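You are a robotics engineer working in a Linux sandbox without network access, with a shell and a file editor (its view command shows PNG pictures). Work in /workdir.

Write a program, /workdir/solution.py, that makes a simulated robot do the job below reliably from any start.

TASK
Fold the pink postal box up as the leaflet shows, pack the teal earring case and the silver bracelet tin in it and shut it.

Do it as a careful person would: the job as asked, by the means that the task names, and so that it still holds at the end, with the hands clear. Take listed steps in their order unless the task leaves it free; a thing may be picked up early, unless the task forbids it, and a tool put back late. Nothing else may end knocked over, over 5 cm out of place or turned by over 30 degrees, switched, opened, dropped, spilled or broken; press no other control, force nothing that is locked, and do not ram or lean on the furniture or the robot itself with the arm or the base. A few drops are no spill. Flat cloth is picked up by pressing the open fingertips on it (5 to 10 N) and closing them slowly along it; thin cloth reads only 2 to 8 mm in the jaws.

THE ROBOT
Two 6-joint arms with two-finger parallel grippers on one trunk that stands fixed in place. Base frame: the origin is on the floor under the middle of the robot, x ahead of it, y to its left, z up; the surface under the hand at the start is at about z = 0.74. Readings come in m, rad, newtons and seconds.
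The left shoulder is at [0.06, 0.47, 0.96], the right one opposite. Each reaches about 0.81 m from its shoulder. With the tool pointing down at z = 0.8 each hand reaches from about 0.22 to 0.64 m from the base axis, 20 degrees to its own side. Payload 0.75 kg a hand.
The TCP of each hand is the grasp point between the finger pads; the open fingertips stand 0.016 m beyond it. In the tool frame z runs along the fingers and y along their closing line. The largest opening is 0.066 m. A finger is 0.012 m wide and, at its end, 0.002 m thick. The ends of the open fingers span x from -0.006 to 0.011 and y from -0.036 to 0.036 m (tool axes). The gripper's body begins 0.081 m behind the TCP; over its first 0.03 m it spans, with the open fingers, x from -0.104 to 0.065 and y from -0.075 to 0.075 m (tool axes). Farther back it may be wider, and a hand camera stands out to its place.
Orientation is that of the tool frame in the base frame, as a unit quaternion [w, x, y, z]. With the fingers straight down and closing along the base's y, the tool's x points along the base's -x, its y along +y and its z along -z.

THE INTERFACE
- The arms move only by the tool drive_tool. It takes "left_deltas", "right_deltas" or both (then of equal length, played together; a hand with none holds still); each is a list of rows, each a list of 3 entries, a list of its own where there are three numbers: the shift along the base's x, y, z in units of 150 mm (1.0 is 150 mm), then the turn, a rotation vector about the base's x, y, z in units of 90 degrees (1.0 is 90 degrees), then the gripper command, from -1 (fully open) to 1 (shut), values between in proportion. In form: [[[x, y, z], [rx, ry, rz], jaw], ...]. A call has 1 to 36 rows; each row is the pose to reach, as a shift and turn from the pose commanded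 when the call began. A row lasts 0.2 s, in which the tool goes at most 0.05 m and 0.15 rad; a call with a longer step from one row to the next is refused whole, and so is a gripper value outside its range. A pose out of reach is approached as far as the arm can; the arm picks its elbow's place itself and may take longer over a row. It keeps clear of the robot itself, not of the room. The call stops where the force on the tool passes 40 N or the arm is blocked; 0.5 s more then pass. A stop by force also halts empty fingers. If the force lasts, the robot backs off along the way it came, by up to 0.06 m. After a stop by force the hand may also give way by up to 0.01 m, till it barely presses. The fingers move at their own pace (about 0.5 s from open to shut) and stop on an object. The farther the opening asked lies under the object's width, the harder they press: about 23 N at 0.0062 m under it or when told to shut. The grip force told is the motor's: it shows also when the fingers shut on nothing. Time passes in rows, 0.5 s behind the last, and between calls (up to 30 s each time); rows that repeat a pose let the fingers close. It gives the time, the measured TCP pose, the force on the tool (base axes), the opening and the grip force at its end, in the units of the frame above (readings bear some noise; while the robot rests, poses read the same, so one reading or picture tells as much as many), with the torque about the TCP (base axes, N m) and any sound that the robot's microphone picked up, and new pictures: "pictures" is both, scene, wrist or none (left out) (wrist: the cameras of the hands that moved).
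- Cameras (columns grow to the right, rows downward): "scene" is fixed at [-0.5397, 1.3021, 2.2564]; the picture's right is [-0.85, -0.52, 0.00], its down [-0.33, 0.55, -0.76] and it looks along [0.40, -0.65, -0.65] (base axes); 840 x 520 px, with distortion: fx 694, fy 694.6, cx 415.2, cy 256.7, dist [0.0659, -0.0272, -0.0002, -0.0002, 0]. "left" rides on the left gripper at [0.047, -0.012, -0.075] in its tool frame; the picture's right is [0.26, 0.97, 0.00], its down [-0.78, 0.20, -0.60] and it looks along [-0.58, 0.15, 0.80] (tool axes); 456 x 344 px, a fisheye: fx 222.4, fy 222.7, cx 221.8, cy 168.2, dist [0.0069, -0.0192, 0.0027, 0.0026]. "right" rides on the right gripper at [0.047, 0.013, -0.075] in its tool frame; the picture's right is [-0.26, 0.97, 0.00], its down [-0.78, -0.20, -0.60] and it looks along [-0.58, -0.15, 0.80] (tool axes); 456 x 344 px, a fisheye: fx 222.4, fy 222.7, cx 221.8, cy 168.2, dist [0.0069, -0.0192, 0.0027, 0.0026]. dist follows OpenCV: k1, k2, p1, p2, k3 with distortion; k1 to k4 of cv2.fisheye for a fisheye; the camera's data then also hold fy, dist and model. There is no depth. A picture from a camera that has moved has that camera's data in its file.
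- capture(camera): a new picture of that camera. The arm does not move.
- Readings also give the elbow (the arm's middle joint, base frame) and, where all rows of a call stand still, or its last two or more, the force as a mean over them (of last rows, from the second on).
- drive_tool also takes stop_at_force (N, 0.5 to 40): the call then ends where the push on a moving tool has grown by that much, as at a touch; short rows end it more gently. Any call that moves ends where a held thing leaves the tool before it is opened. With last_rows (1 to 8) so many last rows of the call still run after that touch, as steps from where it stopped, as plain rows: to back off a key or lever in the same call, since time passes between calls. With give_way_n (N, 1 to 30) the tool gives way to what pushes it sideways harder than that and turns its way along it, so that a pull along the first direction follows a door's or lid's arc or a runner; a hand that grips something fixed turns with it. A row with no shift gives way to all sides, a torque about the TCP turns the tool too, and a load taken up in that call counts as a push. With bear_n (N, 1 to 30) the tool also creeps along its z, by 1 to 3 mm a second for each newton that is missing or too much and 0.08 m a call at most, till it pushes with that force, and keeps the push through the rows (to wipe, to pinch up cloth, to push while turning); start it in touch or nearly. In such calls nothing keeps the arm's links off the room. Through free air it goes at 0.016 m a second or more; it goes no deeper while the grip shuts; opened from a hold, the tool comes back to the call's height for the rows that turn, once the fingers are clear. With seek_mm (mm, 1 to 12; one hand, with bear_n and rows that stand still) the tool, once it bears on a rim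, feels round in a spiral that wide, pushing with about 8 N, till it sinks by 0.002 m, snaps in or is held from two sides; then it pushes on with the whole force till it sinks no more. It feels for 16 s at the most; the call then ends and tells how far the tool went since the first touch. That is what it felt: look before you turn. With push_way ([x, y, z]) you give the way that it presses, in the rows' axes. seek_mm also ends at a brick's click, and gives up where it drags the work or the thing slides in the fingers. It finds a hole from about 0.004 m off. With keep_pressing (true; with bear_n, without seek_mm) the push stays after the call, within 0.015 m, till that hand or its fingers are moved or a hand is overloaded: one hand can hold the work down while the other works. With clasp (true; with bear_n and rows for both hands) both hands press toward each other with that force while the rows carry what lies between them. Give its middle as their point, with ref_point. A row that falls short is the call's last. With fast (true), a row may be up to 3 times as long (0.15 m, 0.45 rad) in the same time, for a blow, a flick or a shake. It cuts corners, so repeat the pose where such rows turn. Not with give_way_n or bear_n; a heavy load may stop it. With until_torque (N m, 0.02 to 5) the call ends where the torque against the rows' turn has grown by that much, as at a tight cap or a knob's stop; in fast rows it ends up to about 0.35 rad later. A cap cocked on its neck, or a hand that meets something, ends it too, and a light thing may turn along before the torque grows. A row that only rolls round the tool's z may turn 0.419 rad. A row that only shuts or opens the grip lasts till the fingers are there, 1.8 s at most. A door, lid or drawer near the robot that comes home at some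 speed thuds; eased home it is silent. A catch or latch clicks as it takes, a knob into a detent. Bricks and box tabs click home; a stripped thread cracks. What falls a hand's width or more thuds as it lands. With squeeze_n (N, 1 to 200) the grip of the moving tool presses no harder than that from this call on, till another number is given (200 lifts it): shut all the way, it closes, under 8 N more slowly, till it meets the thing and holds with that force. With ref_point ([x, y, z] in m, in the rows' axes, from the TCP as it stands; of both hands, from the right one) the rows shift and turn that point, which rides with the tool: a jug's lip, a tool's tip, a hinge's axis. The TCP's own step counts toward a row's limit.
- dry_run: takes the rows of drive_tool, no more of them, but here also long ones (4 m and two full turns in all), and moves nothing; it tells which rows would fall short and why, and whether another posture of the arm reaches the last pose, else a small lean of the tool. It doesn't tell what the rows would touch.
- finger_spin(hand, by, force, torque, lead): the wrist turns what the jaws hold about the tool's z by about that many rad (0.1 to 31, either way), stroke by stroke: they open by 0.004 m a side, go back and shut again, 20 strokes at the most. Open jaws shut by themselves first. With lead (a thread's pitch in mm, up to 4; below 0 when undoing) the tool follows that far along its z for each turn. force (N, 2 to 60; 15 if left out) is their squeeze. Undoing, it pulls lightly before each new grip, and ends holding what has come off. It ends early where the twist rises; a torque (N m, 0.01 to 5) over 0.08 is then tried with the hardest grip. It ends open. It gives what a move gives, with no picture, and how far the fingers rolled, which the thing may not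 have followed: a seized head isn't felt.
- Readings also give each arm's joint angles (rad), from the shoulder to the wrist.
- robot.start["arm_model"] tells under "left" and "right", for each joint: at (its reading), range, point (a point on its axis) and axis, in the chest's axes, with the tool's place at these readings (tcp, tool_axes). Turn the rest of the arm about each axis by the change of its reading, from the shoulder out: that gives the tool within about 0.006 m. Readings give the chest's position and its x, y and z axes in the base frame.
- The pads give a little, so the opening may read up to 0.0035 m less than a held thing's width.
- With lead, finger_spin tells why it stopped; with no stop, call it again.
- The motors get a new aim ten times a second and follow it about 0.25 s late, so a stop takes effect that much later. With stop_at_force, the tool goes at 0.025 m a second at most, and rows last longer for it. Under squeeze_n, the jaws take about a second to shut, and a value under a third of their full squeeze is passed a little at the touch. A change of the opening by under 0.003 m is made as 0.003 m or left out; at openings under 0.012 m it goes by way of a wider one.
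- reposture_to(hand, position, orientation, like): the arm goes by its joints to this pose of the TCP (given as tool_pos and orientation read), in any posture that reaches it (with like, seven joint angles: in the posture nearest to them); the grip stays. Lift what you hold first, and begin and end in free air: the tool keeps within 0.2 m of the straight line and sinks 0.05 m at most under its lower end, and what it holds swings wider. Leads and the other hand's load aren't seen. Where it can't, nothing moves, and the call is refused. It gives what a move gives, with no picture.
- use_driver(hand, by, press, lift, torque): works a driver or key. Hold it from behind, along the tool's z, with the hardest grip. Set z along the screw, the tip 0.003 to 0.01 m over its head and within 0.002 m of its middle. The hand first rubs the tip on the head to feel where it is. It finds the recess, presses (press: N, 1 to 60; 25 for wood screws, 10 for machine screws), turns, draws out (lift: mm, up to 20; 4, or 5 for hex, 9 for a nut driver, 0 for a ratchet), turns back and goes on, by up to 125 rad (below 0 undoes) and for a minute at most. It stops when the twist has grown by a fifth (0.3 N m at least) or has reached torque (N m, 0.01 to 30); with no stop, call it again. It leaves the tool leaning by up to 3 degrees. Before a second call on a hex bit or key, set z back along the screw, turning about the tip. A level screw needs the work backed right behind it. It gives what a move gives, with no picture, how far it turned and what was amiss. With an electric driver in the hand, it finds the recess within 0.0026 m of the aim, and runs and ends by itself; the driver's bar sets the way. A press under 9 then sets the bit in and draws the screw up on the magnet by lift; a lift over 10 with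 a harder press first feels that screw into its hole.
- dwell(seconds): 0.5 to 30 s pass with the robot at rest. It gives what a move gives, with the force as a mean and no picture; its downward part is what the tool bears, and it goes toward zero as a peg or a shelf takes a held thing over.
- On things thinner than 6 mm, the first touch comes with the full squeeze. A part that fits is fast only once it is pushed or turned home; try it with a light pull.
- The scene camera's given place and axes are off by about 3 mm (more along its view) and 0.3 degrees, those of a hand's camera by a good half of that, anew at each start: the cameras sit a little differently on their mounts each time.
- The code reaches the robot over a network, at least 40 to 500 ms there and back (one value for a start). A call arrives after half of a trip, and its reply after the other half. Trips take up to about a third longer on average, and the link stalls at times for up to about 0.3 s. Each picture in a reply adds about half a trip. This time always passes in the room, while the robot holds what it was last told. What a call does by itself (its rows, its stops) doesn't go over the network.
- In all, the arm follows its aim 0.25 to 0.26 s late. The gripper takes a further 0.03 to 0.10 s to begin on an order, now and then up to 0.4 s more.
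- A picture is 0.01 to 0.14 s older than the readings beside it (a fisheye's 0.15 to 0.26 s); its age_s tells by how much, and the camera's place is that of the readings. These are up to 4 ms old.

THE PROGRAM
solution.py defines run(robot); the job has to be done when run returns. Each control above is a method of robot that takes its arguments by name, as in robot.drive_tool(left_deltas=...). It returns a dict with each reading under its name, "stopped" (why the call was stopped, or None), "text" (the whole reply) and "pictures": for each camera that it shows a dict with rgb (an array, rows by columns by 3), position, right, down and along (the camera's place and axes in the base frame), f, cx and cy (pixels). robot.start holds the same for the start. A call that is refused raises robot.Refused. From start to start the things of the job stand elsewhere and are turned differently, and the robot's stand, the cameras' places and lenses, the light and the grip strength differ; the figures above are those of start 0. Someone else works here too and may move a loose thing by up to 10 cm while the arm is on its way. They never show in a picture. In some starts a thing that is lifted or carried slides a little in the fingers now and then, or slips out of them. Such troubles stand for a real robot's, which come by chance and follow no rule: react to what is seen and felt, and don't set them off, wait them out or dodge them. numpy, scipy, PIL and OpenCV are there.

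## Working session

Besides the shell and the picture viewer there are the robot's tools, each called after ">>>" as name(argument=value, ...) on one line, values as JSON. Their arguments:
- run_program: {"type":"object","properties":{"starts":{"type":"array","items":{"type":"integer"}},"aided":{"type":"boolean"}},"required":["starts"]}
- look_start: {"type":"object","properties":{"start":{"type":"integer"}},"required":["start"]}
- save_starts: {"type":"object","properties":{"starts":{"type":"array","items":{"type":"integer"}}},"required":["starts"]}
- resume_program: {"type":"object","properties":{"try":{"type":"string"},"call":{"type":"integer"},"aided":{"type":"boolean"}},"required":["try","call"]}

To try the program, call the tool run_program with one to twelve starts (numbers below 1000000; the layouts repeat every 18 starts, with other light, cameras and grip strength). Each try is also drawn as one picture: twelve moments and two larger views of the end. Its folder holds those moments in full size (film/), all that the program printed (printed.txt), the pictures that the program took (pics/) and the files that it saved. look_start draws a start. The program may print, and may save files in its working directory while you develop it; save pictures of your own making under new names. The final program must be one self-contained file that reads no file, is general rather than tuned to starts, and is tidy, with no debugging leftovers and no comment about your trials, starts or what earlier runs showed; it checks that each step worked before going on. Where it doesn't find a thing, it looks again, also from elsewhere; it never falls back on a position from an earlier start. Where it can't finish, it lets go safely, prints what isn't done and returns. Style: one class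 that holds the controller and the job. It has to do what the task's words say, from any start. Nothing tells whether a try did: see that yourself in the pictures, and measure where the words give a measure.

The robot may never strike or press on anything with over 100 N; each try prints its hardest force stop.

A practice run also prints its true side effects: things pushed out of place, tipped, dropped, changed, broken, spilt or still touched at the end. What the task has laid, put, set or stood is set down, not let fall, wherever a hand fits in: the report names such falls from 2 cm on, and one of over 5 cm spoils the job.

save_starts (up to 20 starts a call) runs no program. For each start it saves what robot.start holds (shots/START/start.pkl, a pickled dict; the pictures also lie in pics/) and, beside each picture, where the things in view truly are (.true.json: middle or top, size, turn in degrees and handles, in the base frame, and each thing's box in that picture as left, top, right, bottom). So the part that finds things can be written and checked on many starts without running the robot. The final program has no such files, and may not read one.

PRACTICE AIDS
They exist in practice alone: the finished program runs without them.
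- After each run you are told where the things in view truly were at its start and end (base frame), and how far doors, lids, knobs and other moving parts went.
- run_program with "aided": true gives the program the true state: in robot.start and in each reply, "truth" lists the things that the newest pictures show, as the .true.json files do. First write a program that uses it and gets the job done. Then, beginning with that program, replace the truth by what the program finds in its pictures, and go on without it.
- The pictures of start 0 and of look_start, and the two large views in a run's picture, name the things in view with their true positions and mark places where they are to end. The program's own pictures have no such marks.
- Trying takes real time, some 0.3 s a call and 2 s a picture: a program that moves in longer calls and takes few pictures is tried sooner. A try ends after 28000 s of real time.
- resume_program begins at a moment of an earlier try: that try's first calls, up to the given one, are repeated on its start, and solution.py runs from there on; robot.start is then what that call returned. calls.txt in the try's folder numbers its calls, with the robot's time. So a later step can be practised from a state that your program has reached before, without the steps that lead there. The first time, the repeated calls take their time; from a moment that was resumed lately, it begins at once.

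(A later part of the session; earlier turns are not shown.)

```bash
cd /workdir; cat src/a_head.py src/b_arm.py
```

```text
"""Fold the pink postal box, pack the earring case and the bracelet tin, and shut it.

Box frame: origin under the middle of the floor, x along the long side, y toward the lid, z up.
"""
from itertools import product

import cv2
import numpy as np
from scipy.ndimage import map_coordinates
from scipy.optimize import least_squares
from scipy.spatial.transform import Rotation

MM = 1e-3
EX, EY, EZ = np.eye(3)
TABLE = .74
CARD = 2.9 * MM

HANDS = ('left', 'right')
OTHER = {'left': 'right', 'right': 'left'}
SIDE = {'left': -1, 'right': 1}
JOINTS = [0, 1, 3, 4, 5, 6]
UPPER, BEND, FORE, HAND = .3059, .1959, .3001, .1997
TIP, OPEN = .016, .066
STIFF = np.array([100, 265, 227, 35, 45, 20.])       # N m / rad
BAND = np.array([4.5, 13, 9.3, 3, 3, 4.5]) * 1e-3    # rad that friction lets a joint trail
PARK = np.array([.25, -.2, 1.9, 0, 1.4, .25])
DOWN = np.diag([-1., 1, -1])

# The hand as balls: x, y, z, radius (mm, tool frame) and the finger that each rides on.
BALLS = np.array(
    [(x, s * y, z, r, s) for s in (1, -1) for x, y, z, r in (
        (4.5, 2, 10, 4), (0, 4, -3, 5), (9, 4, -3, 5), (-6, 9, -20, 8), (13, 9, -20, 8),
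        (-12, 13, -38, 10), (17, 13, -38, 10), (-16, 15, -57, 12), (19, 15, -57, 12))]
    + [(x, y, -94, 21, 0) for x in (-17, 9) for y in (-56, -28, 0, 28, 56)]
    + [(53, 0, -85, 21, 0), (-85, 0, -120, 33, 0), (-48, 0, -128, 20, 0),
       (-3, 0, -132, 38, 0), (0, 0, -168, 38, 0), (0, 0, -200, 44, 0)], float) * [MM, MM, MM, MM, 1]

# Panels of the blank (mm): parent, a point of the crease, the way out from it, and the outline.
PANELS = {
    'floor': (None, (0, -61.5), (0, 1), [(-86.5, -61.5), (86.5, -61.5), (86.5, 61.5), (-86.5, 61.5)]),
    'front': ('floor', (0, -61.5), (0, -1), [(86.5, -61.5), (-86.5, -61.5), (-86.5, -119.4), (86.5, -119.4)]),
    'top': ('front', (0, -119.4), (0, -1), [(83.5, -119.4), (-83.5, -119.4), (-83.5, -126.3), (83.5, -126.3)]),
    'inner': ('top', (0, -126.3), (0, -1), [(83.5, -126.3), (-83.5, -126.3), (-82, -182.5), (82, -182.5)]),
    'back': ('floor', (0, 61.5), (0, 1), [(-86.5, 61.5), (86.5, 61.5), (86.5, 119.5), (-86.5, 119.5)]),
    'lid': ('back', (0, 119.5), (0, 1), [(-82.3, 119.5), (82.3, 119.5), (82.3, 232.8), (-82.3, 232.8)]),
    'flap': ('lid', (0, 232.8), (0, 1), [(-78, 232.8), (78, 232.8), (66, 283), (-66, 283)]),
    **{name + mark: (parent + mark * (parent == 'side'), (s * x, y), (s * u, v), [(s * a, b) for a, b in outline][::s])
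       for s, mark in ((1, '+'), (-1, '-')) for name, parent, (x, y), (u, v), outline in (
           ('side', 'floor', (86.5, 0), (1, 0), [(86.5, -58.2), (144.5, -58.2), (144.5, 58.2), (86.5, 58.2)]),
           ('front ear', 'side', (116, -58.2), (0, -1), [(143, -58.2), (89, -58.2), (89, -117), (134, -117), (143, -103)]),
           ('back ear', 'side', (116, 58.2), (0, 1), [(89, 58.2), (143, 58.2), (143, 103), (134, 117), (89, 117)]),
           ('wing', 'lid', (82.3, 176.5), (1, 0),
            [(82.3, 125), (86, 126), (100, 134), (115, 151), (126, 174), (131, 195), (131, 210), (82.3, 229)]))}}


class Stuck(Exception):
    """The job cannot go on."""


def unit(v):
    return np.asarray(v, float) / np.linalg.norm(v, axis=-1, keepdims=True)


def rot(v):
    v = np.asarray(v, float)
    return cv2.Rodrigues(v)[0] if v.ndim == 1 else Rotation.from_rotvec(v).as_matrix()


def turn(axis, degrees):
    return rot(np.multiply.outer(np.radians(degrees), axis))


def pose(p=(0, 0, 0), R=np.eye(3)):
    T = np.zeros(np.broadcast_shapes(np.shape(p)[:-1], np.shape(R)[:-2]) + (4, 4))
    T[..., :3, :3], T[..., :3, 3], T[..., 3, 3] = R, p, 1
    return T


def inv(T):
    return pose(-T[:3, :3].T @ T[:3, 3], T[:3, :3].T)


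def apply(T, P):
    return np.asarray(P) @ T[:3, :3].T + T[:3, 3]


def nudge(x):
    return pose(x[:3], rot(x[3:]))


def gap(A, B):
    return np.r_[A[:3, 3] - B[:3, 3], Rotation.from_matrix(A[:3, :3] @ B[:3, :3].T).as_rotvec()]


def shifted(T, d):
    return pose(T[:3, 3] + d[:3], rot(d[3:]) @ T[:3, :3])


def raised(T, height):
    return pose(T[..., :3, 3] + EZ * height, T[..., :3, :3])


def flat_pose(x, y, yaw):
    return pose((x, y, TABLE), rot(EZ * yaw))


def heading(T):
    return np.arctan2(T[1, 0], T[0, 0])


def by_tip(P, R, y=0.):
    """Tool pose that has the lower corner of the fingertip at tool y on the point P."""
    x = (4.5 - 5.5 * np.tanh(8 * R[..., 2, 0])) * MM
    return pose(P - R[..., 0] * x[..., None] - R[..., 1] * np.asarray(y)[..., None] - R[..., 2] * TIP, R)


def crease(name):
    """Frame of a panel in the flat blank: x out from its crease, y along it."""
    _, point, out, _ = PANELS[name]
    u = np.r_[out, 0.]
    return pose(np.r_[np.array(point) * MM, CARD / 2], np.column_stack([u, np.cross(EZ, u), EZ]))


CREASES = {name: crease(name) for name in PANELS}
OUTLINES = {name: apply(inv(CREASES[name]), np.c_[np.array(p[3]) * MM, np.zeros(len(p[3]))])[:, :2]
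            for name, p in PANELS.items()}
LINKS = {name: inv(CREASES[p[0]]) @ CREASES[name] for name, p in PANELS.items() if p[0]}


def panel_frames(angles):
    """Frames of all panels in the box frame, for fold angles in degrees."""
    frames = {'floor': CREASES['floor']}
    for name, link in LINKS.items():
        frames[name] = frames[PANELS[name][0]] @ link @ pose(R=rot(-EY * np.radians(angles.get(name, 0))))
    return frames


def box_distance(P, low, high):
    """Signed distance from points to a block that is square to the axes."""
    d = np.maximum(low - P, P - high)
    return np.sqrt((np.maximum(d, 0) ** 2).sum(-1)) + np.minimum(d.max(-1), 0)


def project(pic, T, P):
    Q = (np.asarray(P) - T[:3, 3]) @ T[:3, :3]
    k = pic['dist']
    if pic['model'] == 'fisheye':
        r = np.hypot(Q[..., 0], Q[..., 1]) + 1e-12
        a = np.arctan2(r, Q[..., 2])
        b = np.minimum(a * a, 2.5)
        s = a * (1 + b * (k[0] + b * (k[1] + b * (k[2] + b * k[3])))) / r
    else:
        z = np.maximum(Q[..., 2], 1e-3)
        b = np.minimum((Q[..., 0] ** 2 + Q[..., 1] ** 2) / z ** 2, 1.5)
        s = (1 + b * (k[0] + b * (k[1] + b * k[4]))) / z
    return np.stack([pic['f'] * Q[..., 0] * s + pic['cx'], pic['fy'] * Q[..., 1] * s + pic['cy']], -1)


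def camera_pose(pic):
    u, _, v = np.linalg.svd(np.column_stack([pic['right'], pic['down'], pic['along']]))
    return pose(pic['position'], u @ v)


class Stroke:
    """The family of hand poses that work across one crease; 'pick' narrows it down to one."""

    def __init__(self, frame, stations, ramps, leans=range(-45, 46, 15)):
        self.frame, self.pick, self.level, self.ramp = frame, slice(None), 0., 0.
        self.grid = np.array(list(product(stations, ramps, leans, (1, -1))), float)
        station, ramp, lean, _ = self.grid.T
        self.costs = ((ramp - ramps[0]) / 12) ** 2 + (lean / 45) ** 2 + ((station - np.mean(stations)) / 80) ** 2

    @property
    def y(self):
        return self.grid[self.pick, 3] * OPEN / 2

    def at(self, out, up, ramp=None, width=OPEN / MM, push=(0, 0), finger=1, station=0., depth=0.):
        """Way with the tip of the outer (1) or inner (-1) finger at a place, in mm from the crease."""
        place, own, lean, flip = self.grid[self.pick].T
        R = turn(EY, own + (self.ramp if ramp is None else ramp)) @ turn(EZ, -90 * flip) @ DOWN @ turn(EY, lean)
        P = np.stack(np.broadcast_arrays(out, place + station, up + self.level), -1) + depth * R[..., 2]
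        T = self.frame @ by_tip(P * MM, R, finger * flip * width * MM / 2)
        return T, width * MM, self.frame[:3, :3] @ (push[0], 0, push[1])

    def arc(self, angle, radius, inward=0., along=0., pivot=0., lower=0.):
        """Way on a circle round the crease, with a push toward the crease and along the circle."""
        c, s = np.cos(np.radians(angle)), np.sin(np.radians(angle))
        return self.at(pivot + radius * c, radius * s - lower, push=(-inward * c - along * s, -inward * s + along * c))


class BoxPacker:
    def __init__(self, robot):
        self.robot, self.now = robot, robot.start
        chest, model = np.array(self.now['chest position']), robot.start['arm_model']
        self.shoulder = {h: chest + model[h]['point'][1] for h in HANDS}
        self.limits = np.array(model['right']['range'])[JOINTS]
        self.mount = {h: inv(self.reading(h)) @ camera_pose(self.now['pictures'][h]) for h in HANDS}
        self.cmd = {h: self.reading(h) for h in HANDS}       # pose last sent to the robot
        self.aim = {h: self.joints(h) for h in HANDS}        # joint angles that it was meant to give
        self.width = {h: OPEN for h in HANDS}
        self.push = {h: np.zeros(3) for h in HANDS}
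        self.bias = {h: np.zeros(6) for h in HANDS}
        self.lag = {h: np.zeros(6) for h in HANDS}
        self.calib = {h: np.zeros(20) for h in HANDS}        # joint offsets, sag, arm's foot, camera's seat
        self.held = {h: None for h in HANDS}                 # where a hand holds the box down
        self.views, self.blocks = [], []
        self.box, self.angles = None, {name: 0. for name in LINKS}

    # ---------------------------------------------------------------- kinematics

    def call(self, name, **args):
        reply = getattr(self.robot, name)(**args)
        if 'left_tool_pos' in reply:
            self.now = reply
        return reply

    def reading(self, h):
        q = self.now[h + '_orientation']
        return pose(self.now[h + '_tool_pos'], Rotation.from_quat([*q[1:], q[0]]).as_matrix())

    def joints(self, h):
        return np.array(self.now[h + '_joint angles'])[JOINTS]

    def fk(self, h, q):
        s = SIDE[h]
        Rz = rot(EZ * s * q[0])
        a, b = q[1] + BEND, q[1] + q[2]
        wrist = Rz @ [UPPER * np.sin(a) + FORE * np.sin(b), 0, UPPER * np.cos(a) + FORE * np.cos(b)]
        R = Rz @ rot(EY * b) @ rot(EZ * s * q[3]) @ rot(EY * q[4]) @ rot(EZ * s * q[5])
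        return pose(self.shoulder[h] + wrist + HAND * R[:, 2], R)

    def ik(self, h, T):
        """Joint angles for an array of poses; the elbow stops at straight where they are too far."""
        w = T[..., :3, 3] - HAND * T[..., :3, 2] - self.shoulder[h]
        c = np.clip(((w * w).sum(-1) - UPPER ** 2 - FORE ** 2) / (2 * UPPER * FORE), -1, 1)
        elbow = np.arccos(c)
        a = np.arctan2(np.hypot(w[..., 0], w[..., 1]), w[..., 2]) - np.arctan2(FORE * np.sin(elbow), UPPER + FORE * c)
        yaw = np.arctan2(w[..., 1], w[..., 0])
        cy, sy, cb, sb = np.cos(yaw), np.sin(yaw), np.cos(a + elbow), np.sin(a + elbow)
        forearm = np.stack([cy * cb, sy * cb, -sb, -sy, cy, 0 * cy, cy * sb, sy * sb, cb], -1)
        W = forearm.reshape(yaw.shape + (3, 3)) @ T[..., :3, :3]
        s = SIDE[h]
        return np.stack([s * yaw, a - BEND, elbow + BEND, s * np.arctan2(W[..., 1, 2], W[..., 0, 2]),
                         np.arccos(np.clip(W[..., 2, 2], -1, 1)), s * np.arctan2(W[..., 2, 1], -W[..., 2, 0])], -1)

    def jacobian(self, h, q):
        """Motion of the fingertips per joint, a row each."""
        tip = apply(self.fk(h, q), EZ * TIP)
        return np.array([apply(self.fk(h, q + 1e-4 * e), EZ * TIP) - tip for e in np.eye(6)]) / 1e-4

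    def true_pose(self, h, q, c=None):
        c = self.calib[h] if c is None else c
        reach = UPPER * np.sin(q[1] + BEND) + FORE * np.sin(q[1] + q[2])
        sag = np.array([0, c[6] * (reach - .5), c[7] * (np.sin(q[1] + q[2]) - .8), 0, 0, 0])
        S = pose(self.shoulder[h])
        return S @ nudge(c[8:14]) @ inv(S) @ self.fk(h, q + c[:6] + sag)

    def tool(self, h):
        """Where the tool truly is now."""
        q = self.joints(h)
        return shifted(self.true_pose(h, q), gap(self.reading(h), self.fk(h, q)))

    def solve(self, h, T):
        """Joint readings at which the tool truly is at T."""
        q = self.ik(h, T)
        for _ in range(2):
            q = self.ik(h, shifted(T, gap(self.fk(h, q), self.true_pose(h, q))))
        return q

    @staticmethod
    def sag(q):
        """The command beyond q that bears the arm's weight."""
        b = q[1] + q[2]
        hand = np.sin(b) * np.cos(q[4]) + np.cos(b) * np.sin(q[4]) * np.cos(q[3])
        shoulder = .042 * UPPER * np.sin(q[1] + BEND) + .0135 * np.sin(b) + .004 * hand
        return -np.array([0, shoulder, .0095 * np.sin(b) + .002 * hand, 0, .004 * hand, 0])

    # ---------------------------------------------------------------- motion

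    def rows_for(self, h, steps):
        """Commands that lead through steps of (joints, opening, push) in spite of sag and friction."""
        rows, last = [], self.cmd[h]
        for i, (q, width, push) in enumerate(steps):
            step = q - self.aim[h]
            share = np.clip(np.abs(step) / .002, 0, 1)
            self.lag[h] = self.lag[h] * (1 - share) + share * np.sign(step) * BAND
            resting = i == len(steps) - 1 and i > 1 and steps[i - 2][0] is q
            load = self.jacobian(h, q) @ push / STIFF if push.any() else 0
            T = self.fk(h, q + self.lag[h] * (not resting) + self.sag(q) + self.bias[h] + load)
            d = gap(T, last)
            n = int(max(np.linalg.norm(d[:3]) / .049, np.linalg.norm(d[3:]) / .147)) + 1
            rows += [(shifted(last, d * j / n), width) for j in range(1, n + 1)]
            last, self.aim[h], self.push[h] = T, q, push
        return rows

    def play(self, tracks, **options):
        """Drive one or both arms through their steps."""
        tracks = {h: self.rows_for(h, steps) for h, steps in tracks.items()}
        n = max(map(len, tracks.values()))
        for i in range(0, n, 36):
            args = dict(options)
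            if i + 36 < n:
                args.pop('pictures', None)
            for h, rows in tracks.items():
                part = (rows + rows[-1:] * n)[i:min(i + 36, n)]
                deltas = [(gap(T, self.cmd[h]), width) for T, width in part]
                args[h + '_deltas'] = [[(d[:3] / .15).tolist(), (d[3:] / (np.pi / 2)).tolist(),
                                        float(np.clip(1 - 2 * width / OPEN, -1, 1))] for d, width in deltas]
                self.cmd[h], self.width[h] = part[-1]
            reply = self.call('drive_tool', **args)
            if reply['stopped'] or 'short' in reply['text']:
                print('STOP', reply['stopped'], [l for l in reply['text'].split('\n') if 'short' in l])
                for h in tracks:
                    self.cmd[h], self.aim[h], self.lag[h] = self.reading(h), self.joints(h), np.zeros(6)
                    self.push[h] = np.zeros(3)
                break
        return reply

    def line(self, h, ways, speed):
        """Steps along straight lines through ways of (true pose, opening, push)."""
        steps, last = [], (self.true_pose(h, self.aim[h]), self.width[h], self.push[h])
        for T, width, push in ways:
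            d = gap(T, last[0])
            n = int(max(np.linalg.norm(d[:3]) / (speed * .2), np.linalg.norm(d[3:]) / min(.12, speed * 2),
                        abs(width - last[1]) / (speed * .4))) + 1
            for t in np.arange(1, n + 1) / n:
                steps.append((self.solve(h, shifted(last[0], d * t)), last[1] + t * (width - last[1]),
                              last[2] + t * (push - last[2])))
            last = T, width, push
        return steps

    def follow(self, h, ways, speed=.08, rest=2, **options):
        steps = self.line(h, ways, speed)
        return self.play({h: steps + steps[-1:] * rest}, **options)

    def move(self, h, T, speed=.08, width=None, push=(0, 0, 0), **options):
        return self.follow(h, [(T, self.width[h] if width is None else width, np.array(push, float))], speed, **options)

    def swing(self, h, postures, width=None):
        """Steps through postures by the joints."""
        qs = [self.aim[h]]
        for q in postures:
            q0 = qs[-1]
            n = int((np.abs(q - q0) / [.12, .12, .12, .14, .14, .2]).max()) + 2
            qs += [q0 + (q - q0) * (1 - np.cos(np.pi * i / n)) / 2 for i in range(1, n + 1)]
        steps = [(q, self.width[h] if width is None else width, np.zeros(3)) for q in qs[1:]]
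        return steps + steps[-1:] * 2

    def sync(self, h, q):
        """Go to a posture by the robot's own means, which also makes the commanded pose known."""
        T = self.fk(h, q + self.sag(q))
        x = Rotation.from_matrix(T[:3, :3]).as_quat()
        self.call('reposture_to', hand=h, position=T[:3, 3].tolist(), orientation=[x[3], *x[:3]],
                  like=np.insert(q, 2, 0).tolist())
        self.cmd[h], self.aim[h], self.lag[h], self.bias[h] = T, q, np.zeros(6), np.zeros(6)

    def settle(self, h, tol=1 * MM, tries=2):
        """In free air: correct what the arm is still off its aim."""
        q = self.aim[h]
        for _ in range(tries):
            if np.linalg.norm(gap(self.fk(h, q), self.reading(h))[:3]) < tol:
                break
            at = self.ik(h, self.reading(h))
            self.bias[h] = np.clip(self.bias[h] + (q - at) * np.abs(self.lag[h] / BAND), -.02, .02)
            self.aim[h] = at
            self.play({h: [(q, self.width[h], np.zeros(3))] * 3})
```

```bash
cd /workdir; cat src/c_plan.py src/d_fold.py; cat dev/dev2.py
```

```text
    # ---------------------------------------------------------------- planning

    def balls(self, h, T, width):
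        """Middles and radii of the balls that stand for hand and forearm at an array of poses."""
        local = BALLS[:, :3] + np.multiply.outer(np.asarray(width) / 2, BALLS[:, 4:] * EY)
        hand = local @ np.swapaxes(T[..., :3, :3], -1, -2) + T[..., None, :3, 3]
        q = self.ik(h, T)
        yaw, a = SIDE[h] * q[..., 0], q[..., 1] + BEND
        elbow = self.shoulder[h] + UPPER * np.stack([np.cos(yaw) * np.sin(a), np.sin(yaw) * np.sin(a), np.cos(a)], -1)
        wrist = hand[..., -1:, :]
        forearm = wrist + np.array([[.18], [.36], [.55]]) * (elbow[..., None, :] - wrist)
        return np.concatenate([hand, forearm], -2), np.r_[BALLS[:, 3], .04, .04, .04]

    def room_clearance(self, P, r):
        """Least distance of the balls from the robot's platform and the things that stand about."""
        d = box_distance(P, np.array([-1, -.62, .785]), np.array([.18, .62, .835])) - .012
        for T, low, high in self.blocks:
            d = np.minimum(d, box_distance(apply(inv(T), P), low, high))
        return (d - r).min(-1)

    def card_clearance(self, P, r, angles):
        d = P[..., 2] - TABLE - CARD
        for name, frame in panel_frames(angles).items():
            if frame[2, 2] < .999 or frame[2, 3] > CARD:
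                low, high = np.r_[OUTLINES[name].min(0), -CARD / 2], np.r_[OUTLINES[name].max(0), CARD / 2]
                d = np.minimum(d, box_distance(apply(inv(self.box @ frame), P), low, high))
        return (d - r).min(-1)

    def posture_cost(self, q):
        """Zero for easy postures; grows toward full stretch, a straight wrist and the joints' ends."""
        room = np.minimum(q - self.limits[:, 0], self.limits[:, 1] - q).min(-1)
        return (np.maximum(0, .95 - q[..., 2]) / .3) ** 4 + (np.maximum(0, .7 - q[..., 4]) / .2) ** 4 \
            + (np.maximum(0, .35 - room) / .15) ** 4

    def judge(self, h, T, widths, states, touching):
        """Cost of each of N paths of K poses. Balls nearer to the tip than 'touching' may meet the card."""
        q = self.ik(h, T)
        cost = self.posture_cost(q).max(1) + 100 * (np.abs(np.diff(q, axis=1)) > 2).any((1, 2))
        keep = np.flatnonzero(cost < 20)
        P, r = self.balls(h, T[keep], widths)
        far = np.r_[BALLS[:, 2] < TIP - touching, [True] * 3]
        card = np.min([self.card_clearance(P[:, k, far], r[far], a) for k, a in enumerate(states)], 0)
        room = self.room_clearance(P, r).min(1)
        cost[keep] += (np.maximum(0, .006 - card) / .005) ** 2 + (np.maximum(0, .02 - room) / .01) ** 2
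        return cost

    @staticmethod
    def apart(A, ra, B, rb):
        """Least distances between each of the sets of balls A and each of B."""
        B, rb = B.reshape(-1, 3), np.tile(rb, len(B))
        out = []
        for a in A:
            d2 = (a * a).sum(1)[:, None] + (B * B).sum(1) - 2 * a @ B.T
            out.append((np.sqrt(np.maximum(d2, 0)) - ra[:, None]).min(0) - rb)
        return np.array(out)

    def crowding(self, h, T, widths, g, U, width):
        """Cost of hand h's N paths against hand g's M poses."""
        (A, ra), (B, rb) = self.balls(h, T, widths), self.balls(g, U, width)
        A, ra = A.reshape(len(A), -1, 3), np.tile(ra, A.shape[1])
        d = self.apart(np.float32(A), np.float32(ra), np.float32(B), np.float32(rb)).reshape(len(A), len(B), -1).min(2)
        return (np.maximum(0, .035 - d) / .01) ** 2

    def holds(self, h, panel, spots):
        """Ways to press the shut fingers on a panel at spots (x, y in mm, cost), in the box frame."""
        toward = apply(inv(self.box), self.shoulder[h])
        grid = np.array(list(product(range(len(spots)), (10, 22, 34, 44, 54), range(-60, 61, 20), range(0, 360, 45))))
        spot = np.array(spots, float)[grid[:, 0]]
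        P = np.c_[spot[:, :2] * MM, np.full(len(spot), CARD)]
        away = np.degrees(np.arctan2(P[:, 1] - toward[1], P[:, 0] - toward[0]))
        R = turn(EZ, away + grid[:, 2]) @ turn(-EY, grid[:, 1]) @ DOWN @ turn(EZ, grid[:, 3])
        T, cost = by_tip(P, R), spot[:, 2] + (grid[:, 1] / 55) ** 2 + (grid[:, 2] / 120) ** 2
        if self.held[h] and self.held[h][0] == panel:
            at = apply(self.held[h][1], EZ * TIP)[:2] / MM
            near = np.argmin(np.linalg.norm(spot[:, :2] - at, axis=1))
            if np.linalg.norm(spot[near, :2] - at) < 15:
                return np.r_[T, [self.held[h][1]]], np.r_[cost, spot[near, 2] - .5]
        return T, cost

    def choose(self, paths, costs, widths, states, touching, panel=None, spots=None, hands=HANDS):
        """The best of the paths (box frame), its hand, and a hold for the other hand."""
        best = (np.inf,)
        for h in hands:
            cost = costs + self.judge(h, self.box @ paths, widths, states, touching)
            top = np.argsort(cost)[:60]
            if cost[top[0]] >= min(best[0], 20):
                continue
            if spots is None:
                best = cost[top[0]], h, top[0], None
                continue
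            g = OTHER[h]
            U, hold_cost = self.holds(g, panel, spots)
            hold_cost = hold_cost + self.judge(g, self.box @ np.stack([U, raised(U, .04)], 1), np.zeros(2), states[:1] * 2, .012)
            fair = np.argsort(hold_cost)[:700]
            fair = np.r_[fair[:40], fair[40::6]]
            W = np.repeat(self.box @ U[fair, None], len(states), 1)
            hold_cost = hold_cost[fair] + self.judge(g, W, np.zeros(len(states)), states, .012)
            total = cost[top, None] + hold_cost + self.crowding(h, self.box @ paths[top], widths, g, W[:, 0], 0)
            i, j = np.unravel_index(np.argmin(total), total.shape)
            if total[i, j] < best[0]:
                best = total[i, j], h, top[i], (panel, U[fair[j]])
        self.planned = best
        if best[0] > 20:
            raise Stuck('no way for the hands to get at the box')
        return best[1:]

    def travel(self, h, T, width=None, **options):
        """Go through free air to the true pose T, round the box and the other arm."""
        self.let_go(h)
        goal, here = self.solve(h, T), self.aim[h]
        widest = max(self.width[h], width or 0)
        B, rb = self.balls(OTHER[h], self.true_pose(OTHER[h], self.aim[OTHER[h]]), self.width[OTHER[h]])

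        def drawn(q, up, back):
            A = self.fk(h, q)
            return self.ik(h, pose(A[:3, 3] + EZ * up + back * unit((self.shoulder[h] - A[:3, 3]) * [1, 1, 0]), A[:3, :3]))

        best = (np.inf,)
        for extra, via in enumerate(([], [drawn(here, .06, .03), drawn(goal, .06, .03)],
                                     [drawn(here, .1, .12), drawn(goal, .1, .12)],
                                     [drawn(here, .1, .03), PARK, drawn(goal, .1, .03)])):
            steps = self.swing(h, via + [goal], width)
            qs = np.array([step[0] for step in steps])
            P, r = self.balls(h, np.array([self.true_pose(h, q) for q in qs]), widest)
            d = np.min([self.room_clearance(P, r), self.card_clearance(P, r, self.angles),
                        self.apart(P, r, B[None], rb).min(1) - .01], 0)
            cost = .2 * extra + (max(0, min(.025, d[0], d[-1]) - d.min()) / .008) ** 2 + 10 * (qs[:, 4].min() < .35)
            if cost < best[0]:
                best = cost, steps
        return self.play({h: best[1]}, **options)

    def let_go(self, h):
        if self.held[h]:
            self.held[h] = None
            T = self.true_pose(h, self.aim[h])
            self.follow(h, [(raised(T, up), 0., np.zeros(3)) for up in (.002, .012, .08)], rest=0)

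    def park(self, h):
        if np.abs(self.aim[h] - PARK).max() > .1:
            self.travel(h, self.true_pose(h, PARK))

    def hold(self, h, hold, force):
        """Press the box on the table with the shut fingers."""
        if self.held[h] and np.allclose(self.held[h][1], hold[1]):
            if force > 1 - self.push[h][2]:
                self.play({h: [(self.aim[h], 0., -force * EZ)] * 3})
            return
        T = self.box @ hold[1]
        self.make_room(OTHER[h], h, np.array([T, raised(T, .08)]), np.zeros(2))
        self.travel(h, raised(T, .08), 0.)
        self.move(h, raised(T, .008))
        self.settle(h, 2 * MM)
        self.move(h, T, .03, rest=1)
        self.move(h, T, push=-force * EZ, rest=3)
        self.held[h] = hold

    def touch_down(self, h, T):
        """Feel for the surface that the tool should meet at T; gives how much higher it is."""
        self.move(h, raised(T, .008))
        self.settle(h)
        for depth in (.003, .006, .009):
            self.move(h, raised(T, -depth), .03)
            level = self.tool(h)[2, 3] - T[2, 3]
            if level > .002 - depth:
                break
        return level

    def make_room(self, g, h, path, widths):
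        """Take hand g away if it stands in the way of hand h's path."""
        if self.crowding(h, path[None], widths, g, self.true_pose(g, self.aim[g])[None], self.width[g])[0, 0] > .3:
            self.park(g)

    # ---------------------------------------------------------------- folding

    def run_stroke(self, h, ways, speed=.06, rest=2):
        """Follow ways of (pose, opening, push) that are given in the box frame."""
        return self.follow(h, [(self.box @ T, width, self.box[:3, :3] @ push) for T, width, push in ways], speed, rest)

    def begin(self, name, stroke, marks, states, touching, panel, spots, force=22):
        """Choose hands and pose for a stroke, hold the box, and bring the free hand over its first mark."""
        ways = [mark() for mark in marks]
        states = [{**self.angles, **state} for state in states]
        h, i, hold = self.choose(np.stack([way[0] for way in ways], 1), stroke.costs, np.array([way[1] for way in ways]),
                                 states, touching, panel, spots)
        self.note(name, h, stroke.grid[i], hold)
        stroke.pick = i
        self.hold(OTHER[h], hold, force)
        self.travel(h, self.box @ raised(marks[0]()[0], .07), OPEN)
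        self.look(h)
        return h

    def lift_edge(self, h, stroke, pivot, length, peak, lifted):
        """Push on the edge of flat card and take it up by friction, till it stays off the table."""
        for _ in range(5):
            stroke.level = 0
            stroke.level = self.touch_down(h, self.box @ stroke.at(pivot + length + 5, -CARD / MM / 2)[0]) / MM
            self.show('down', h, stroke.y)
            self.run_stroke(h, [stroke.at(pivot + length + 2, -4.5, push=(-9, -2))], .01, 1)
            self.show('push', h, stroke.y)
            self.run_stroke(h, [stroke.arc(0, length, 9, pivot=pivot, lower=1)]
                            + [stroke.arc(a, length, 9, 1, pivot) for a in np.arange(8, peak + 1, 8)], .05, 0)
            self.show('lift', h, stroke.y)
            self.run_stroke(h, [stroke.arc(peak, length + 18, pivot=pivot), stroke.arc(15, length + 22, pivot=pivot)])
            self.look(h)
            self.show('free', h, stroke.y)
            if lifted():
                return
        raise Stuck('the card does not come off the table')

    def fold_flap(self, name, stations, spots, peak, press):
        """Fold a flap that lies on the table over so far that it springs back to upright."""
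        length = OUTLINES[name][:, 0].max() / MM
        stroke = Stroke(CREASES[name], stations, (7, 14))
        angles = (0, 45, 90, 130, peak)
        h = self.begin(name, stroke, [lambda a=a: stroke.arc(a, length - 12 * (a > 0)) for a in angles],
                       [{name: a} for a in angles], .08, PANELS[name][0], spots)
        self.lift_edge(h, stroke, 0, length, 32, lambda: self.angles[name] > 6)
        self.run_stroke(h, [stroke.at(length + 12, .5)])
        self.run_stroke(h, [stroke.at(length - 2, .5, push=(-4, 0))], .03)
        self.show('in', h, stroke.y)
        self.run_stroke(h, [stroke.arc(15, length - 2, 4), stroke.arc(30, length - 2, 4), stroke.arc(45, length - 8)], .05, 0)
        over = [stroke.arc(a, length - 12) for a in np.linspace(60, peak, 7)]
        for _ in range(2):
            self.run_stroke(h, over + [stroke.arc(peak, length - 12, along=press)], .08, 8)
            self.show('over', h, stroke.y)
            self.run_stroke(h, over[::-1], .12, 0)
        self.run_stroke(h, [stroke.arc(55, length + 20), stroke.arc(70, length + 60)], .1)
        self.look(h)
        self.show('done', h, stroke.y)

    def fold_ear(self, name):
        """Sweep an ear inward with one finger and pinch it flat on its side wall."""
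        side, end = PANELS[name][0], np.sign(PANELS[name][2][1])
        H, out = CREASES[side], 45 / np.tan(np.radians(self.angles[side]))
        stroke = Stroke(H, (0,), (0, 10, -10), (-40, -27, -14, 0, 14, 27, 40))
        end *= H[1, 1]

        def at(inner, along, width):
            return stroke.at(out + inner, 42, width=width, finger=-1, station=end * (58 + along), depth=14)

        start = 22 + 58 * np.sin(np.radians(max(0, -self.angles[name])))
        sweep = [(start, 40, 16), (-15, 36, 30), (-34, 18, 50), (-42, -8, 54), (-30, -26, 42), (-9, -30, 15)]
        h = self.begin(name, stroke, [lambda p=p: at(*p) for p in sweep],
                       [{name: a} for a in (self.angles[name], 50, 85, 120, 140, 165)], .05,
                       'floor', [(x, y, 0) for x in (-35, 0, 35) for y in (-25, 0, 25)], 12)
        self.run_stroke(h, [at(*sweep[0])], .08, 1)
        for p in sweep[1:]:
            self.run_stroke(h, [at(*p)], .05, 1)
            self.show('ear', h)
        self.run_stroke(h, [at(-1.5, -30, 0)], .05, 5)
        self.show('pinch', h)
        T, width, push = at(-30, -20, 45)
        self.run_stroke(h, [at(-30, -30, 45), (T, width, push), (raised(T, .08), OPEN, push)], .1)
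        self.look(h)
        self.show('done', h)

    def fold_front(self):
        """Raise the front wall, roll the inner wall over the ears and pinch its tabs into their slots."""
        stroke = Stroke(CREASES['front'], (-15, 0, 15), (0,))

        def pair(inner, outer):
            d = np.subtract(inner, outer)
            return stroke.at(*outer, np.degrees(np.arctan2(d[1], -d[0])), np.hypot(*d))

        rise = [(112, 12), (104, 35), (92, 58), (70, 62), (42, 48), (18, 46), (0, 45)]
        roll = [((88, 62), (140, 32)), ((60, 85), (112, 55)), ((30, 92), (80, 59)), ((3, 84), (50, 45)), ((-14, 72), (30, 36)),
                ((-40, 66), (2, 38)), ((-36, 42), (2, 28)), ((-24, 27), (2, 23)), ((-13, 22), (2, 22))]
        marks = [lambda: stroke.at(124, 0, 7), lambda: stroke.at(124, 0, 33), lambda: stroke.at(*rise[-1], 33)] \
            + [lambda p=p: pair(*p) for p in roll[::2]]
        states = [{}, {}, {'front': 90}] + [{'front': f, 'top': t, 'inner': t} for f, t in ((45, 3), (55, 17), (60, 45), (90, 60), (90, 88))]
        h = self.begin('front', stroke, marks, states, .085, 'floor', [(x, y, (y - 30) ** 2 / 400) for x in (-20, 0, 20) for y in (22, 32)])
        stroke.ramp = 7
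        self.lift_edge(h, stroke, 61.4, 59.7, 56, lambda: self.angles['top'] + self.angles['inner'] + 2 * self.angles['front'] > 7)
        stroke.ramp = 33
        self.run_stroke(h, [stroke.at(134, 1.5)])
        self.run_stroke(h, [stroke.at(114, 1.5)], .03)
        self.show('in', h, stroke.y)
        for p in rise:
            self.run_stroke(h, [stroke.at(*p)], .05, 1)
            self.show('rise', h, stroke.y)
        self.run_stroke(h, [stroke.at(*p) for p in ((20, 42), (50, 25), (120, 25))], .08)
        self.look(h)
        self.show('back', h, stroke.y)
        self.snap('rise')
        self.run_stroke(h, [stroke.at(165, 25), pair((105, 62), (157, 32))])
        for p in roll:
            self.run_stroke(h, [pair(*p)], .05, 1)
            self.show('roll', h, stroke.y)
        self.run_stroke(h, [stroke.at(-3.4, 22, 0, 0)], .05, 5)
        self.show('pinch', h)
        self.run_stroke(h, [stroke.at(14, 22, 0, 35), stroke.at(14, 110, 0, 35)], .08)
        self.look(h)
        self.show('done', h)

import sys, pickle, os, glob, time
SRC=''.join(open(f).read() for f in sorted(glob.glob('/workdir/src/[a-y]_*.py')))
open('/workdir/dev/_all.py','w').write(SRC)
exec(compile(SRC,'/workdir/dev/_all.py','exec'))
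sys.path.insert(0,'/workdir/dev')
np.set_printoptions(suppress=True,precision=3,linewidth=200)
NAMES={'back wall':'back','front wall':'front','left side':'side-','right side':'side+','wall top':'top','inner wall':'inner','left back ear':'back ear-','right back ear':'back ear+','left front ear':'front ear-','right front ear':'front ear+','lid':'lid','lid flap':'flap','left lid wing':'wing-','right lid wing':'wing+'}
AB={'back ear-':'eB-','back ear+':'eB+','front ear-':'eF-','front ear+':'eF+','side-':'s-','side+':'s+','wing-':'w-','wing+':'w+'}
class Dev(BoxPacker):
    def __init__(s,robot):
        s.log=[('start',{},robot.start,None)]; s.ncall=0
        if robot.start.get('t',1)==0: super().__init__(robot)
        else: s.robot=robot; s.now=robot.start
        s.T={}; s.tang={}; s.upd(robot.start)
    def upd(s,r):
        if r.get('truth'):
            s.seen={}
            for t in r['truth']:
                n=t['name'].replace('pink postal box','').strip(); s.T[n]=t
                if n in NAMES: s.tang[NAMES[n]]=t['now']; s.seen[NAMES[n]]=t
            if len(s.seen)>=3: s.tpose=s.fitbox()
    def fitbox(s):
        F=panel_frames(s.tang); A=np.array([F[n][:3,3] for n in s.seen]); B=np.array([t['pivot'] for t in s.seen.values()])
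        a,b=A.mean(0),B.mean(0); A=A-a; B=B-b
        yaw=np.arctan2((A[:,0]*B[:,1]-A[:,1]*B[:,0]).sum(),(A[:,:2]*B[:,:2]).sum())
        p=b-rot(EZ*yaw)@a
        return flat_pose(p[0],p[1],yaw)
    def call(s,name,**k):
        r=super().call(name,**k); s.ncall+=1; s.upd(r)
        s.log.append((name,k,r,dict(tool={h:s.tool(h) for h in HANDS},q={h:s.joints(h) for h in HANDS},box=s.box,tpose=s.tpose,tang=dict(s.tang),angles=dict(s.angles),calib={h:s.calib[h].copy() for h in HANDS})))
        return r
    def snap(s,name):
        st={k:v for k,v in s.__dict__.items() if k not in('robot','log')}
        pickle.dump(st,open(f'snap_{name}.pkl','wb')); print('SNAP',name,'call',s.ncall,os.getcwd()[-12:])
    def restore(s,run,name):
        s.__dict__.update(pickle.load(open(f'/workdir/runs/{run}/snap_{name}.pkl','rb')))
    def dump(s): pickle.dump((s.log,s.mount),open('log.pkl','wb'))
    def note(s,name,h,par,hold):
        print('PLAN',name,h,par,'cost %.1f'%s.planned[0],'' if hold is None else f'hold {(apply(hold[1],EZ*TIP)[:2]*1000).round()} z{hold[1][:3,2].round(1)}')
    quiet=False
    def show(s,label,h=None,y=0,cam=None):
        if s.quiet: return
        for c in (cam or h or 'scene').split(): s.call('capture',camera=c)
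        d=inv(s.box)@s.tpose; b=s.T.get('',{})
        txt=f"{label:6s}#{s.ncall} box {d[0,3]*1000:.0f},{d[1,3]*1000:.0f},{np.degrees(heading(d)):.1f}"+(f" t{b['tilt']}" if b.get('tilt') else '')+' '+' '.join(f'{AB.get(k,k)}={v:.0f}' for k,v in s.tang.items() if abs(v-s.shown.get(k,0))>.8)
        s.shown.update({k:v for k,v in s.tang.items() if abs(v-s.shown.get(k,0))>.8})
        if h:
            T=inv(s.tpose)@s.tool(h); x=(4.5-5.5*np.tanh(8*T[2,0]))*MM
            txt+=f" | {h[0]} {(apply(T,[x,y,TIP])*1000).round(1)} F{(s.box[:3,:3].T@s.now[h+'_contact_force']).round(0)} w{s.now[h+'_grip_width']*1000:.0f}"
        snd=[l for l in s.now['text'].split('\n') if 'sound' in l or 'heard' in l or 'click' in l]
        print(txt,*snd)
    shown={}
    def look(s,h):
        s.call('capture',camera=h); s.box=s.tpose; s.angles.update(s.tang)
    def look_poses(s,h):
        c=s.box[:3,3]; d=c-s.shoulder[h]; az=np.arctan2(d[1],d[0]); out=[]
        for yaw,tilt,roll,dist in ((-.9,.3,.35,.15),(0,.1,0,.14),(.9,.3,-.35,.15),(.3,.7,-.3,.13),(0,.4,0,.2),(-.3,.7,.3,.13)):
            for back in np.arange(0,.3,.02):
                R=rot(EZ*az)@rot(-EY*tilt)@rot(EX*roll)@DOWN@rot(EZ*yaw)
                T=pose(c-unit(R@[-.35,0,1])*dist-rot(EZ*az)@EX*back,R)
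                T[2,3]=max(T[2,3],.85)
                q=s.ik(h,T)
                if q[2]>.7: out.append(q); break
        return out
    def add_view(s,h,pic):
        import fit0
        q=s.joints(h); T0=s.tool(h)@s.mount[h]@nudge(s.calib[h][14:])
        T,n,e,(m,nn,ok,_,rr,seg)=fit0.fit(pic,s.box,T0)
        S,N,_=fit0.samples(); P=apply(s.box,np.c_[S,np.full(len(S),.003)])[ok]
        J=np.column_stack([((project(pic,T@nudge(x*1e-5),P)-project(pic,T,P))*nn[ok]).sum(1)/1e-5 for x in np.eye(6)])
        cov=np.linalg.inv(J.T@J/1.5**2+np.eye(6))+np.diag([.0007]*3+[.002]*3)**2
        s.views.append((h,q,inv(s.box)@T,np.linalg.inv(np.linalg.cholesky(cov))))
    def calibrate(s):
        pri=np.r_[.02,.02,.02,.04,.04,.04,.02,.02,[.002]*3,[.005]*3,[.0012]*3,[.003]*3]
        for h in HANDS:
            V=[v for v in s.views if v[0]==h]
            def errs(c):
                out=[]
                for _,q,C,W in V: out.append(W@gap(inv(s.box@C)@s.true_pose(h,q,c)@s.mount[h]@nudge(c[14:]),np.eye(4)))
                return np.concatenate(out)
            r=least_squares(lambda c:np.r_[errs(c),c/pri],s.calib[h],x_scale=pri,loss='soft_l1',f_scale=2); s.calib[h]=r.x
            print(h,'offs',np.degrees(r.x[:6]).round(2),'rms',np.sqrt(np.mean(errs(r.x)**2)).round(2))
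    def setup(s):
        b=s.T['']; s.box=flat_pose(b['centre'][0],b['centre'][1],np.radians(b['yaw'])); s.tpose=s.box
        for h in HANDS: s.sync(h,PARK)
        s.look('left')
        for h in HANDS:
            for q in s.look_poses(h):
                r=s.play({h:s.swing(h,[q])},pictures='wrist'); s.add_view(h,r['pictures'][h])
            s.play({h:s.swing(h,[PARK])})
        s.calibrate()
def main(robot,f):
    s=Dev(robot)
    try: f(s)
    finally: s.dump()
```

>>> resume_program(try="016_start3", call=17, aided=true)

```text
start 3: the program ran to its end; ended at 213 s after 112 calls; force stops 0; side effects: post box is still touched; picture: runs/023_start3/film.png
truly, at the start (base frame, m): pink postal box middle [0.387, 0.05, 0.741], turned 160.0 degrees; teal earring case middle [0.391, -0.354, 0.757], turned 170.0 degrees; pink postal box inside top [0.387, 0.048, 0.743], turned 160.0 degrees; silver bracelet tin middle [0.366, -0.441, 0.757], turned 164.0 degrees; pink postal box back wall middle [0.356, -0.035, 0.741], turned to -0.0 degrees (shut 90.0, open 0.0); grey order pad middle [0.378, -0.398, 0.744], turned 164.0 degrees; pink postal box right side middle [0.279, 0.09, 0.741], turned to -0.0 degrees (shut 90.0, open 0.0); pink postal box right back ear middle [0.248, 0.008, 0.741], turned to 0.0 degrees (shut 90.0, open 0.0); pink postal box front wall middle [0.419, 0.135, 0.741], turned to -0.0 degrees (shut 90.0, open 0.0); pink postal box left side middle [0.496, 0.01, 0.741], turned to -0.0 degrees (shut 90.0, open 0.0); pink postal box lid flap middle [0.298, -0.191, 0.741], turned to -0.0 degrees (shut 90.0, open 0.0); pink postal box lid middle [0.326, -0.115, 0.741], turned to -0.0 degrees (shut 90.0, open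 0.0); pink postal box right front ear middle [0.309, 0.172, 0.741], turned to -0.0 degrees (shut 90.0, open 0.0); pink postal box left back ear middle [0.465, -0.072, 0.741], turned to 0.0 degrees (shut 90.0, open 0.0); pink postal box wall top middle [0.43, 0.165, 0.741], turned to -0.0 degrees (shut 90.0, open 0.0); pink postal box left lid wing middle [0.421, -0.154, 0.741], turned to 0.0 degrees (shut 90.0, open 0.0)
truly, at the end (base frame, m): pink postal box middle [0.38, 0.047, 0.741], turned 152.0 degrees; pink postal box inside top [0.379, 0.046, 0.743], turned 152.0 degrees; pink postal box back wall middle [0.337, -0.032, 0.741], turned to 0.0 degrees (shut 90.0, open 0.0); pink postal box left side middle [0.482, -0.007, 0.747], turned to 10.5 degrees (shut 90.0, open 0.0); pink postal box left back ear middle [0.44, -0.084, 0.747], turned to 0.1 degrees (shut 90.0, open 0.0); pink postal box right side middle [0.301, 0.09, 0.77], turned to 83.8 degrees (shut 90.0, open 0.0); pink postal box right back ear middle [0.257, 0.014, 0.77], turned to -5.4 degrees (shut 90.0, open 0.0); pink postal box front wall middle [0.423, 0.127, 0.742], turned to 0.1 degrees (shut 90.0, open 0.0); pink postal box left front ear middle [0.523, 0.07, 0.747], turned to -0.0 degrees (shut 90.0, open 0.0); pink postal box wall top middle [0.438, 0.156, 0.742], turned to -0.0 degrees (shut 90.0, open 0.0); pink postal box lid middle [0.297, -0.108, 0.742], turned to 0.0 degrees (shut 90.0, open 0.0); pink postal box left lid wing middle [0.386, -0.159, 0.742], turned to 0.0 degrees (shut 90.0, open 0.0); pink postal box right front ear middle [0.338, 0.169, 0.77], turned to -10.1 degrees (shut 90.0, open 0.0); pink postal box inner wall middle [0.453, 0.184, 0.742], turned to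 -0.0 degrees (shut 90.0, open 0.0); pink postal box right lid wing middle [0.205, -0.062, 0.742], turned to 0.0 degrees (shut 90.0, open 0.0); pink postal box lid flap middle [0.258, -0.179, 0.742], turned to 0.0 degrees (shut 90.0, open 0.0)
truly, parts that move: pink postal box back wall turns from 90 (shut) to 0 (open) degrees: -0 at the start, -0 to 0.2 on the way, 0 at the end; pink postal box right side turns from 90 (shut) to 0 (open) degrees: -0 at the start, -0 to 145.7 on the way, 83.8 at the end; pink postal box right back ear turns from 90 (shut) to 0 (open) degrees: 0 at the start, -25.7 to 0.1 on the way, -5.4 at the end; pink postal box front wall turns from 90 (shut) to 0 (open) degrees: -0 at the start, -0 to 0.3 on the way, 0.1 at the end; pink postal box left side turns from 90 (shut) to 0 (open) degrees: -0 at the start, -0 to 25.6 on the way, 10.5 at the end; pink postal box lid flap turns from 90 (shut) to 0 (open) degrees: -0 at the start, -0 to -0 on the way, 0 at the end; pink postal box lid turns from 90 (shut) to 0 (open) degrees: -0 at the start, -0.1 to -0 on the way, 0 at the end; pink postal box right front ear turns from 90 (shut) to 0 (open) degrees: -0 at the start, -25.7 to -0 on the way, -10.1 at the end
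0.9 hold [-30.  39.] z[ 0.2 -0.5 -0.8]
down  #28 box -0,-0,-0.0  | l [152.7 -41.9  -0.7] F[ 5. -4.  6.] w66
push  #30 box -0,0,0.0  | l [151.9 -42.4  -0.9] F[ 25. -13.  25.] w66
lift  #32 box -2,0,-0.8  | l [127.5 -42.4  32.9] F[ 1. -0. -5.] w66
free  #35 box 0,0,-0.0  | l [169.  -39.6  20.3] F[-2.  1. -2.] w66
down  #40 box 0,0,-0.0  | l [148.7 -40.3  -1. ] F[ 0. -1.  8.] w66
push  #42 box 0,0,-0.1  | l [145.1 -39.9  -0.6] F[16. -6. 14.] w66
lift  #44 box -1,0,-0.5 s+=31 | l [136.5 -39.8  28.5] F[ 8. -1. -5.] w66
free  #47 box 0,0,0.0 s+=9 | l [166.  -39.2  20.8] F[ 0.  0. -1.] w66
in    #50 box -0,0,-0.1 s+=8 | l [142.8 -40.    0.5] F[ 8. -1.  1.] w66
over  #53 box -0,0,-0.1 s+=146 eB+=-25 eF+=-25 | l [ 49.8 -37.9  25.8] F[2. 2. 7.] w66
over  #56 box -0,0,-0.1  | l [ 49.8 -39.5  25.9] F[3. 1. 6.] w66
done  #60 box 0,0,0.0 s+=84 eB+=-10 eF+=-10 | l [127.  -39.4 112.9] F[ 0.  1. -0.] w66
PLAN side- right [-40.  14.  30.   1.] cost 1.1 hold [ 28. -44.] z[-0.2  0.1 -1. ]
down  #72 box 0,-0,-0.0  | r [-153.6   37.9    4.3] F[-1. -1.  1.] w66
push  #74 box 1,-0,-0.3  | r [-143.5   39.2    4. ] F[-12.  -9.  -1.] w66
lift  #76 box 5,2,-2.9 s-=19 | r [-140.5   39.7   22.1] F[-12.  -9.  -6.] w66
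free  #79 box 0,0,-0.0 s-=3 | r [-171.1   27.8   27.4] F[3. 3. 1.] w66
down  #83 box 0,0,-0.0  | r [-150.3   38.     4. ] F[-0. -0.  3.] w66
push  #85 box 1,0,-0.6  | r [-143.1   40.3    4. ] F[-9. -3. -2.] w66
lift  #87 box 3,3,-2.8 s-=26 | r [-138.    40.3   26. ] F[-10.  -9.  -6.] w66
free  #90 box 0,0,0.0 s-=7 | r [-171.1   27.8   27.5] F[-4. -7. -2.] w66
in    #93 box -0,-0,-0.0 s-=9 | r [-141.6   41.3    6. ] F[-1. -1. -1.] w66
over  #96 box 1,1,-0.6 s-=10 | r [-26.4  50.7  16. ] F[ 2.  4. -1.] w66
over  #99 box 1,1,-0.6  | r [-25.1  52.2  13.4] F[ 1.  5. -1.] w66
done  #103 box 0,0,-0.0  | r [-129.6   39.1  117.7] F[ 1.  3. -0.] w66
SNAP sides call 103 s/023_start3
PLAN back ear+ left [  0. -10. -40.  -1.] cost 5.8 hold [-29.  21.] z[ 0.6 -0.4 -0.7]
ear   #116 box -0,0,0.0 s+=118 eB+=-3 | l [ 95.4 104.   35.1] F[ 9. -3.  2.] w30
ear   #118 box 0,0,0.1 s+=130 eB+=-0 | l [87.4 88.6 36.7] F[ 4.  1. -1.] w50
ear   #120 box -0,0,0.0 s+=135 eB+=-3 | l [82.6 63.  38.9] F[-7.  5. -4.] w53
ear   #122 box 0,0,0.0 s+=128 eB+=-5 | l [85.6 45.7 38.4] F[-7.  4. -4.] w42
ear   #124 box 0,0,0.0 s+=115 | l [91.  39.2 35. ] F[-7.  4. -2.] w15
pinch #126 box 0,0,-0.0 s+=107 | l [93.7 37.5 32.1] F[ 3. -1.  0.] w0
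done  #129 box 0,0,-0.0 s+=84 | l [ 84.6  46.8 118.7] F[ 0.  1. -1.] w66
```

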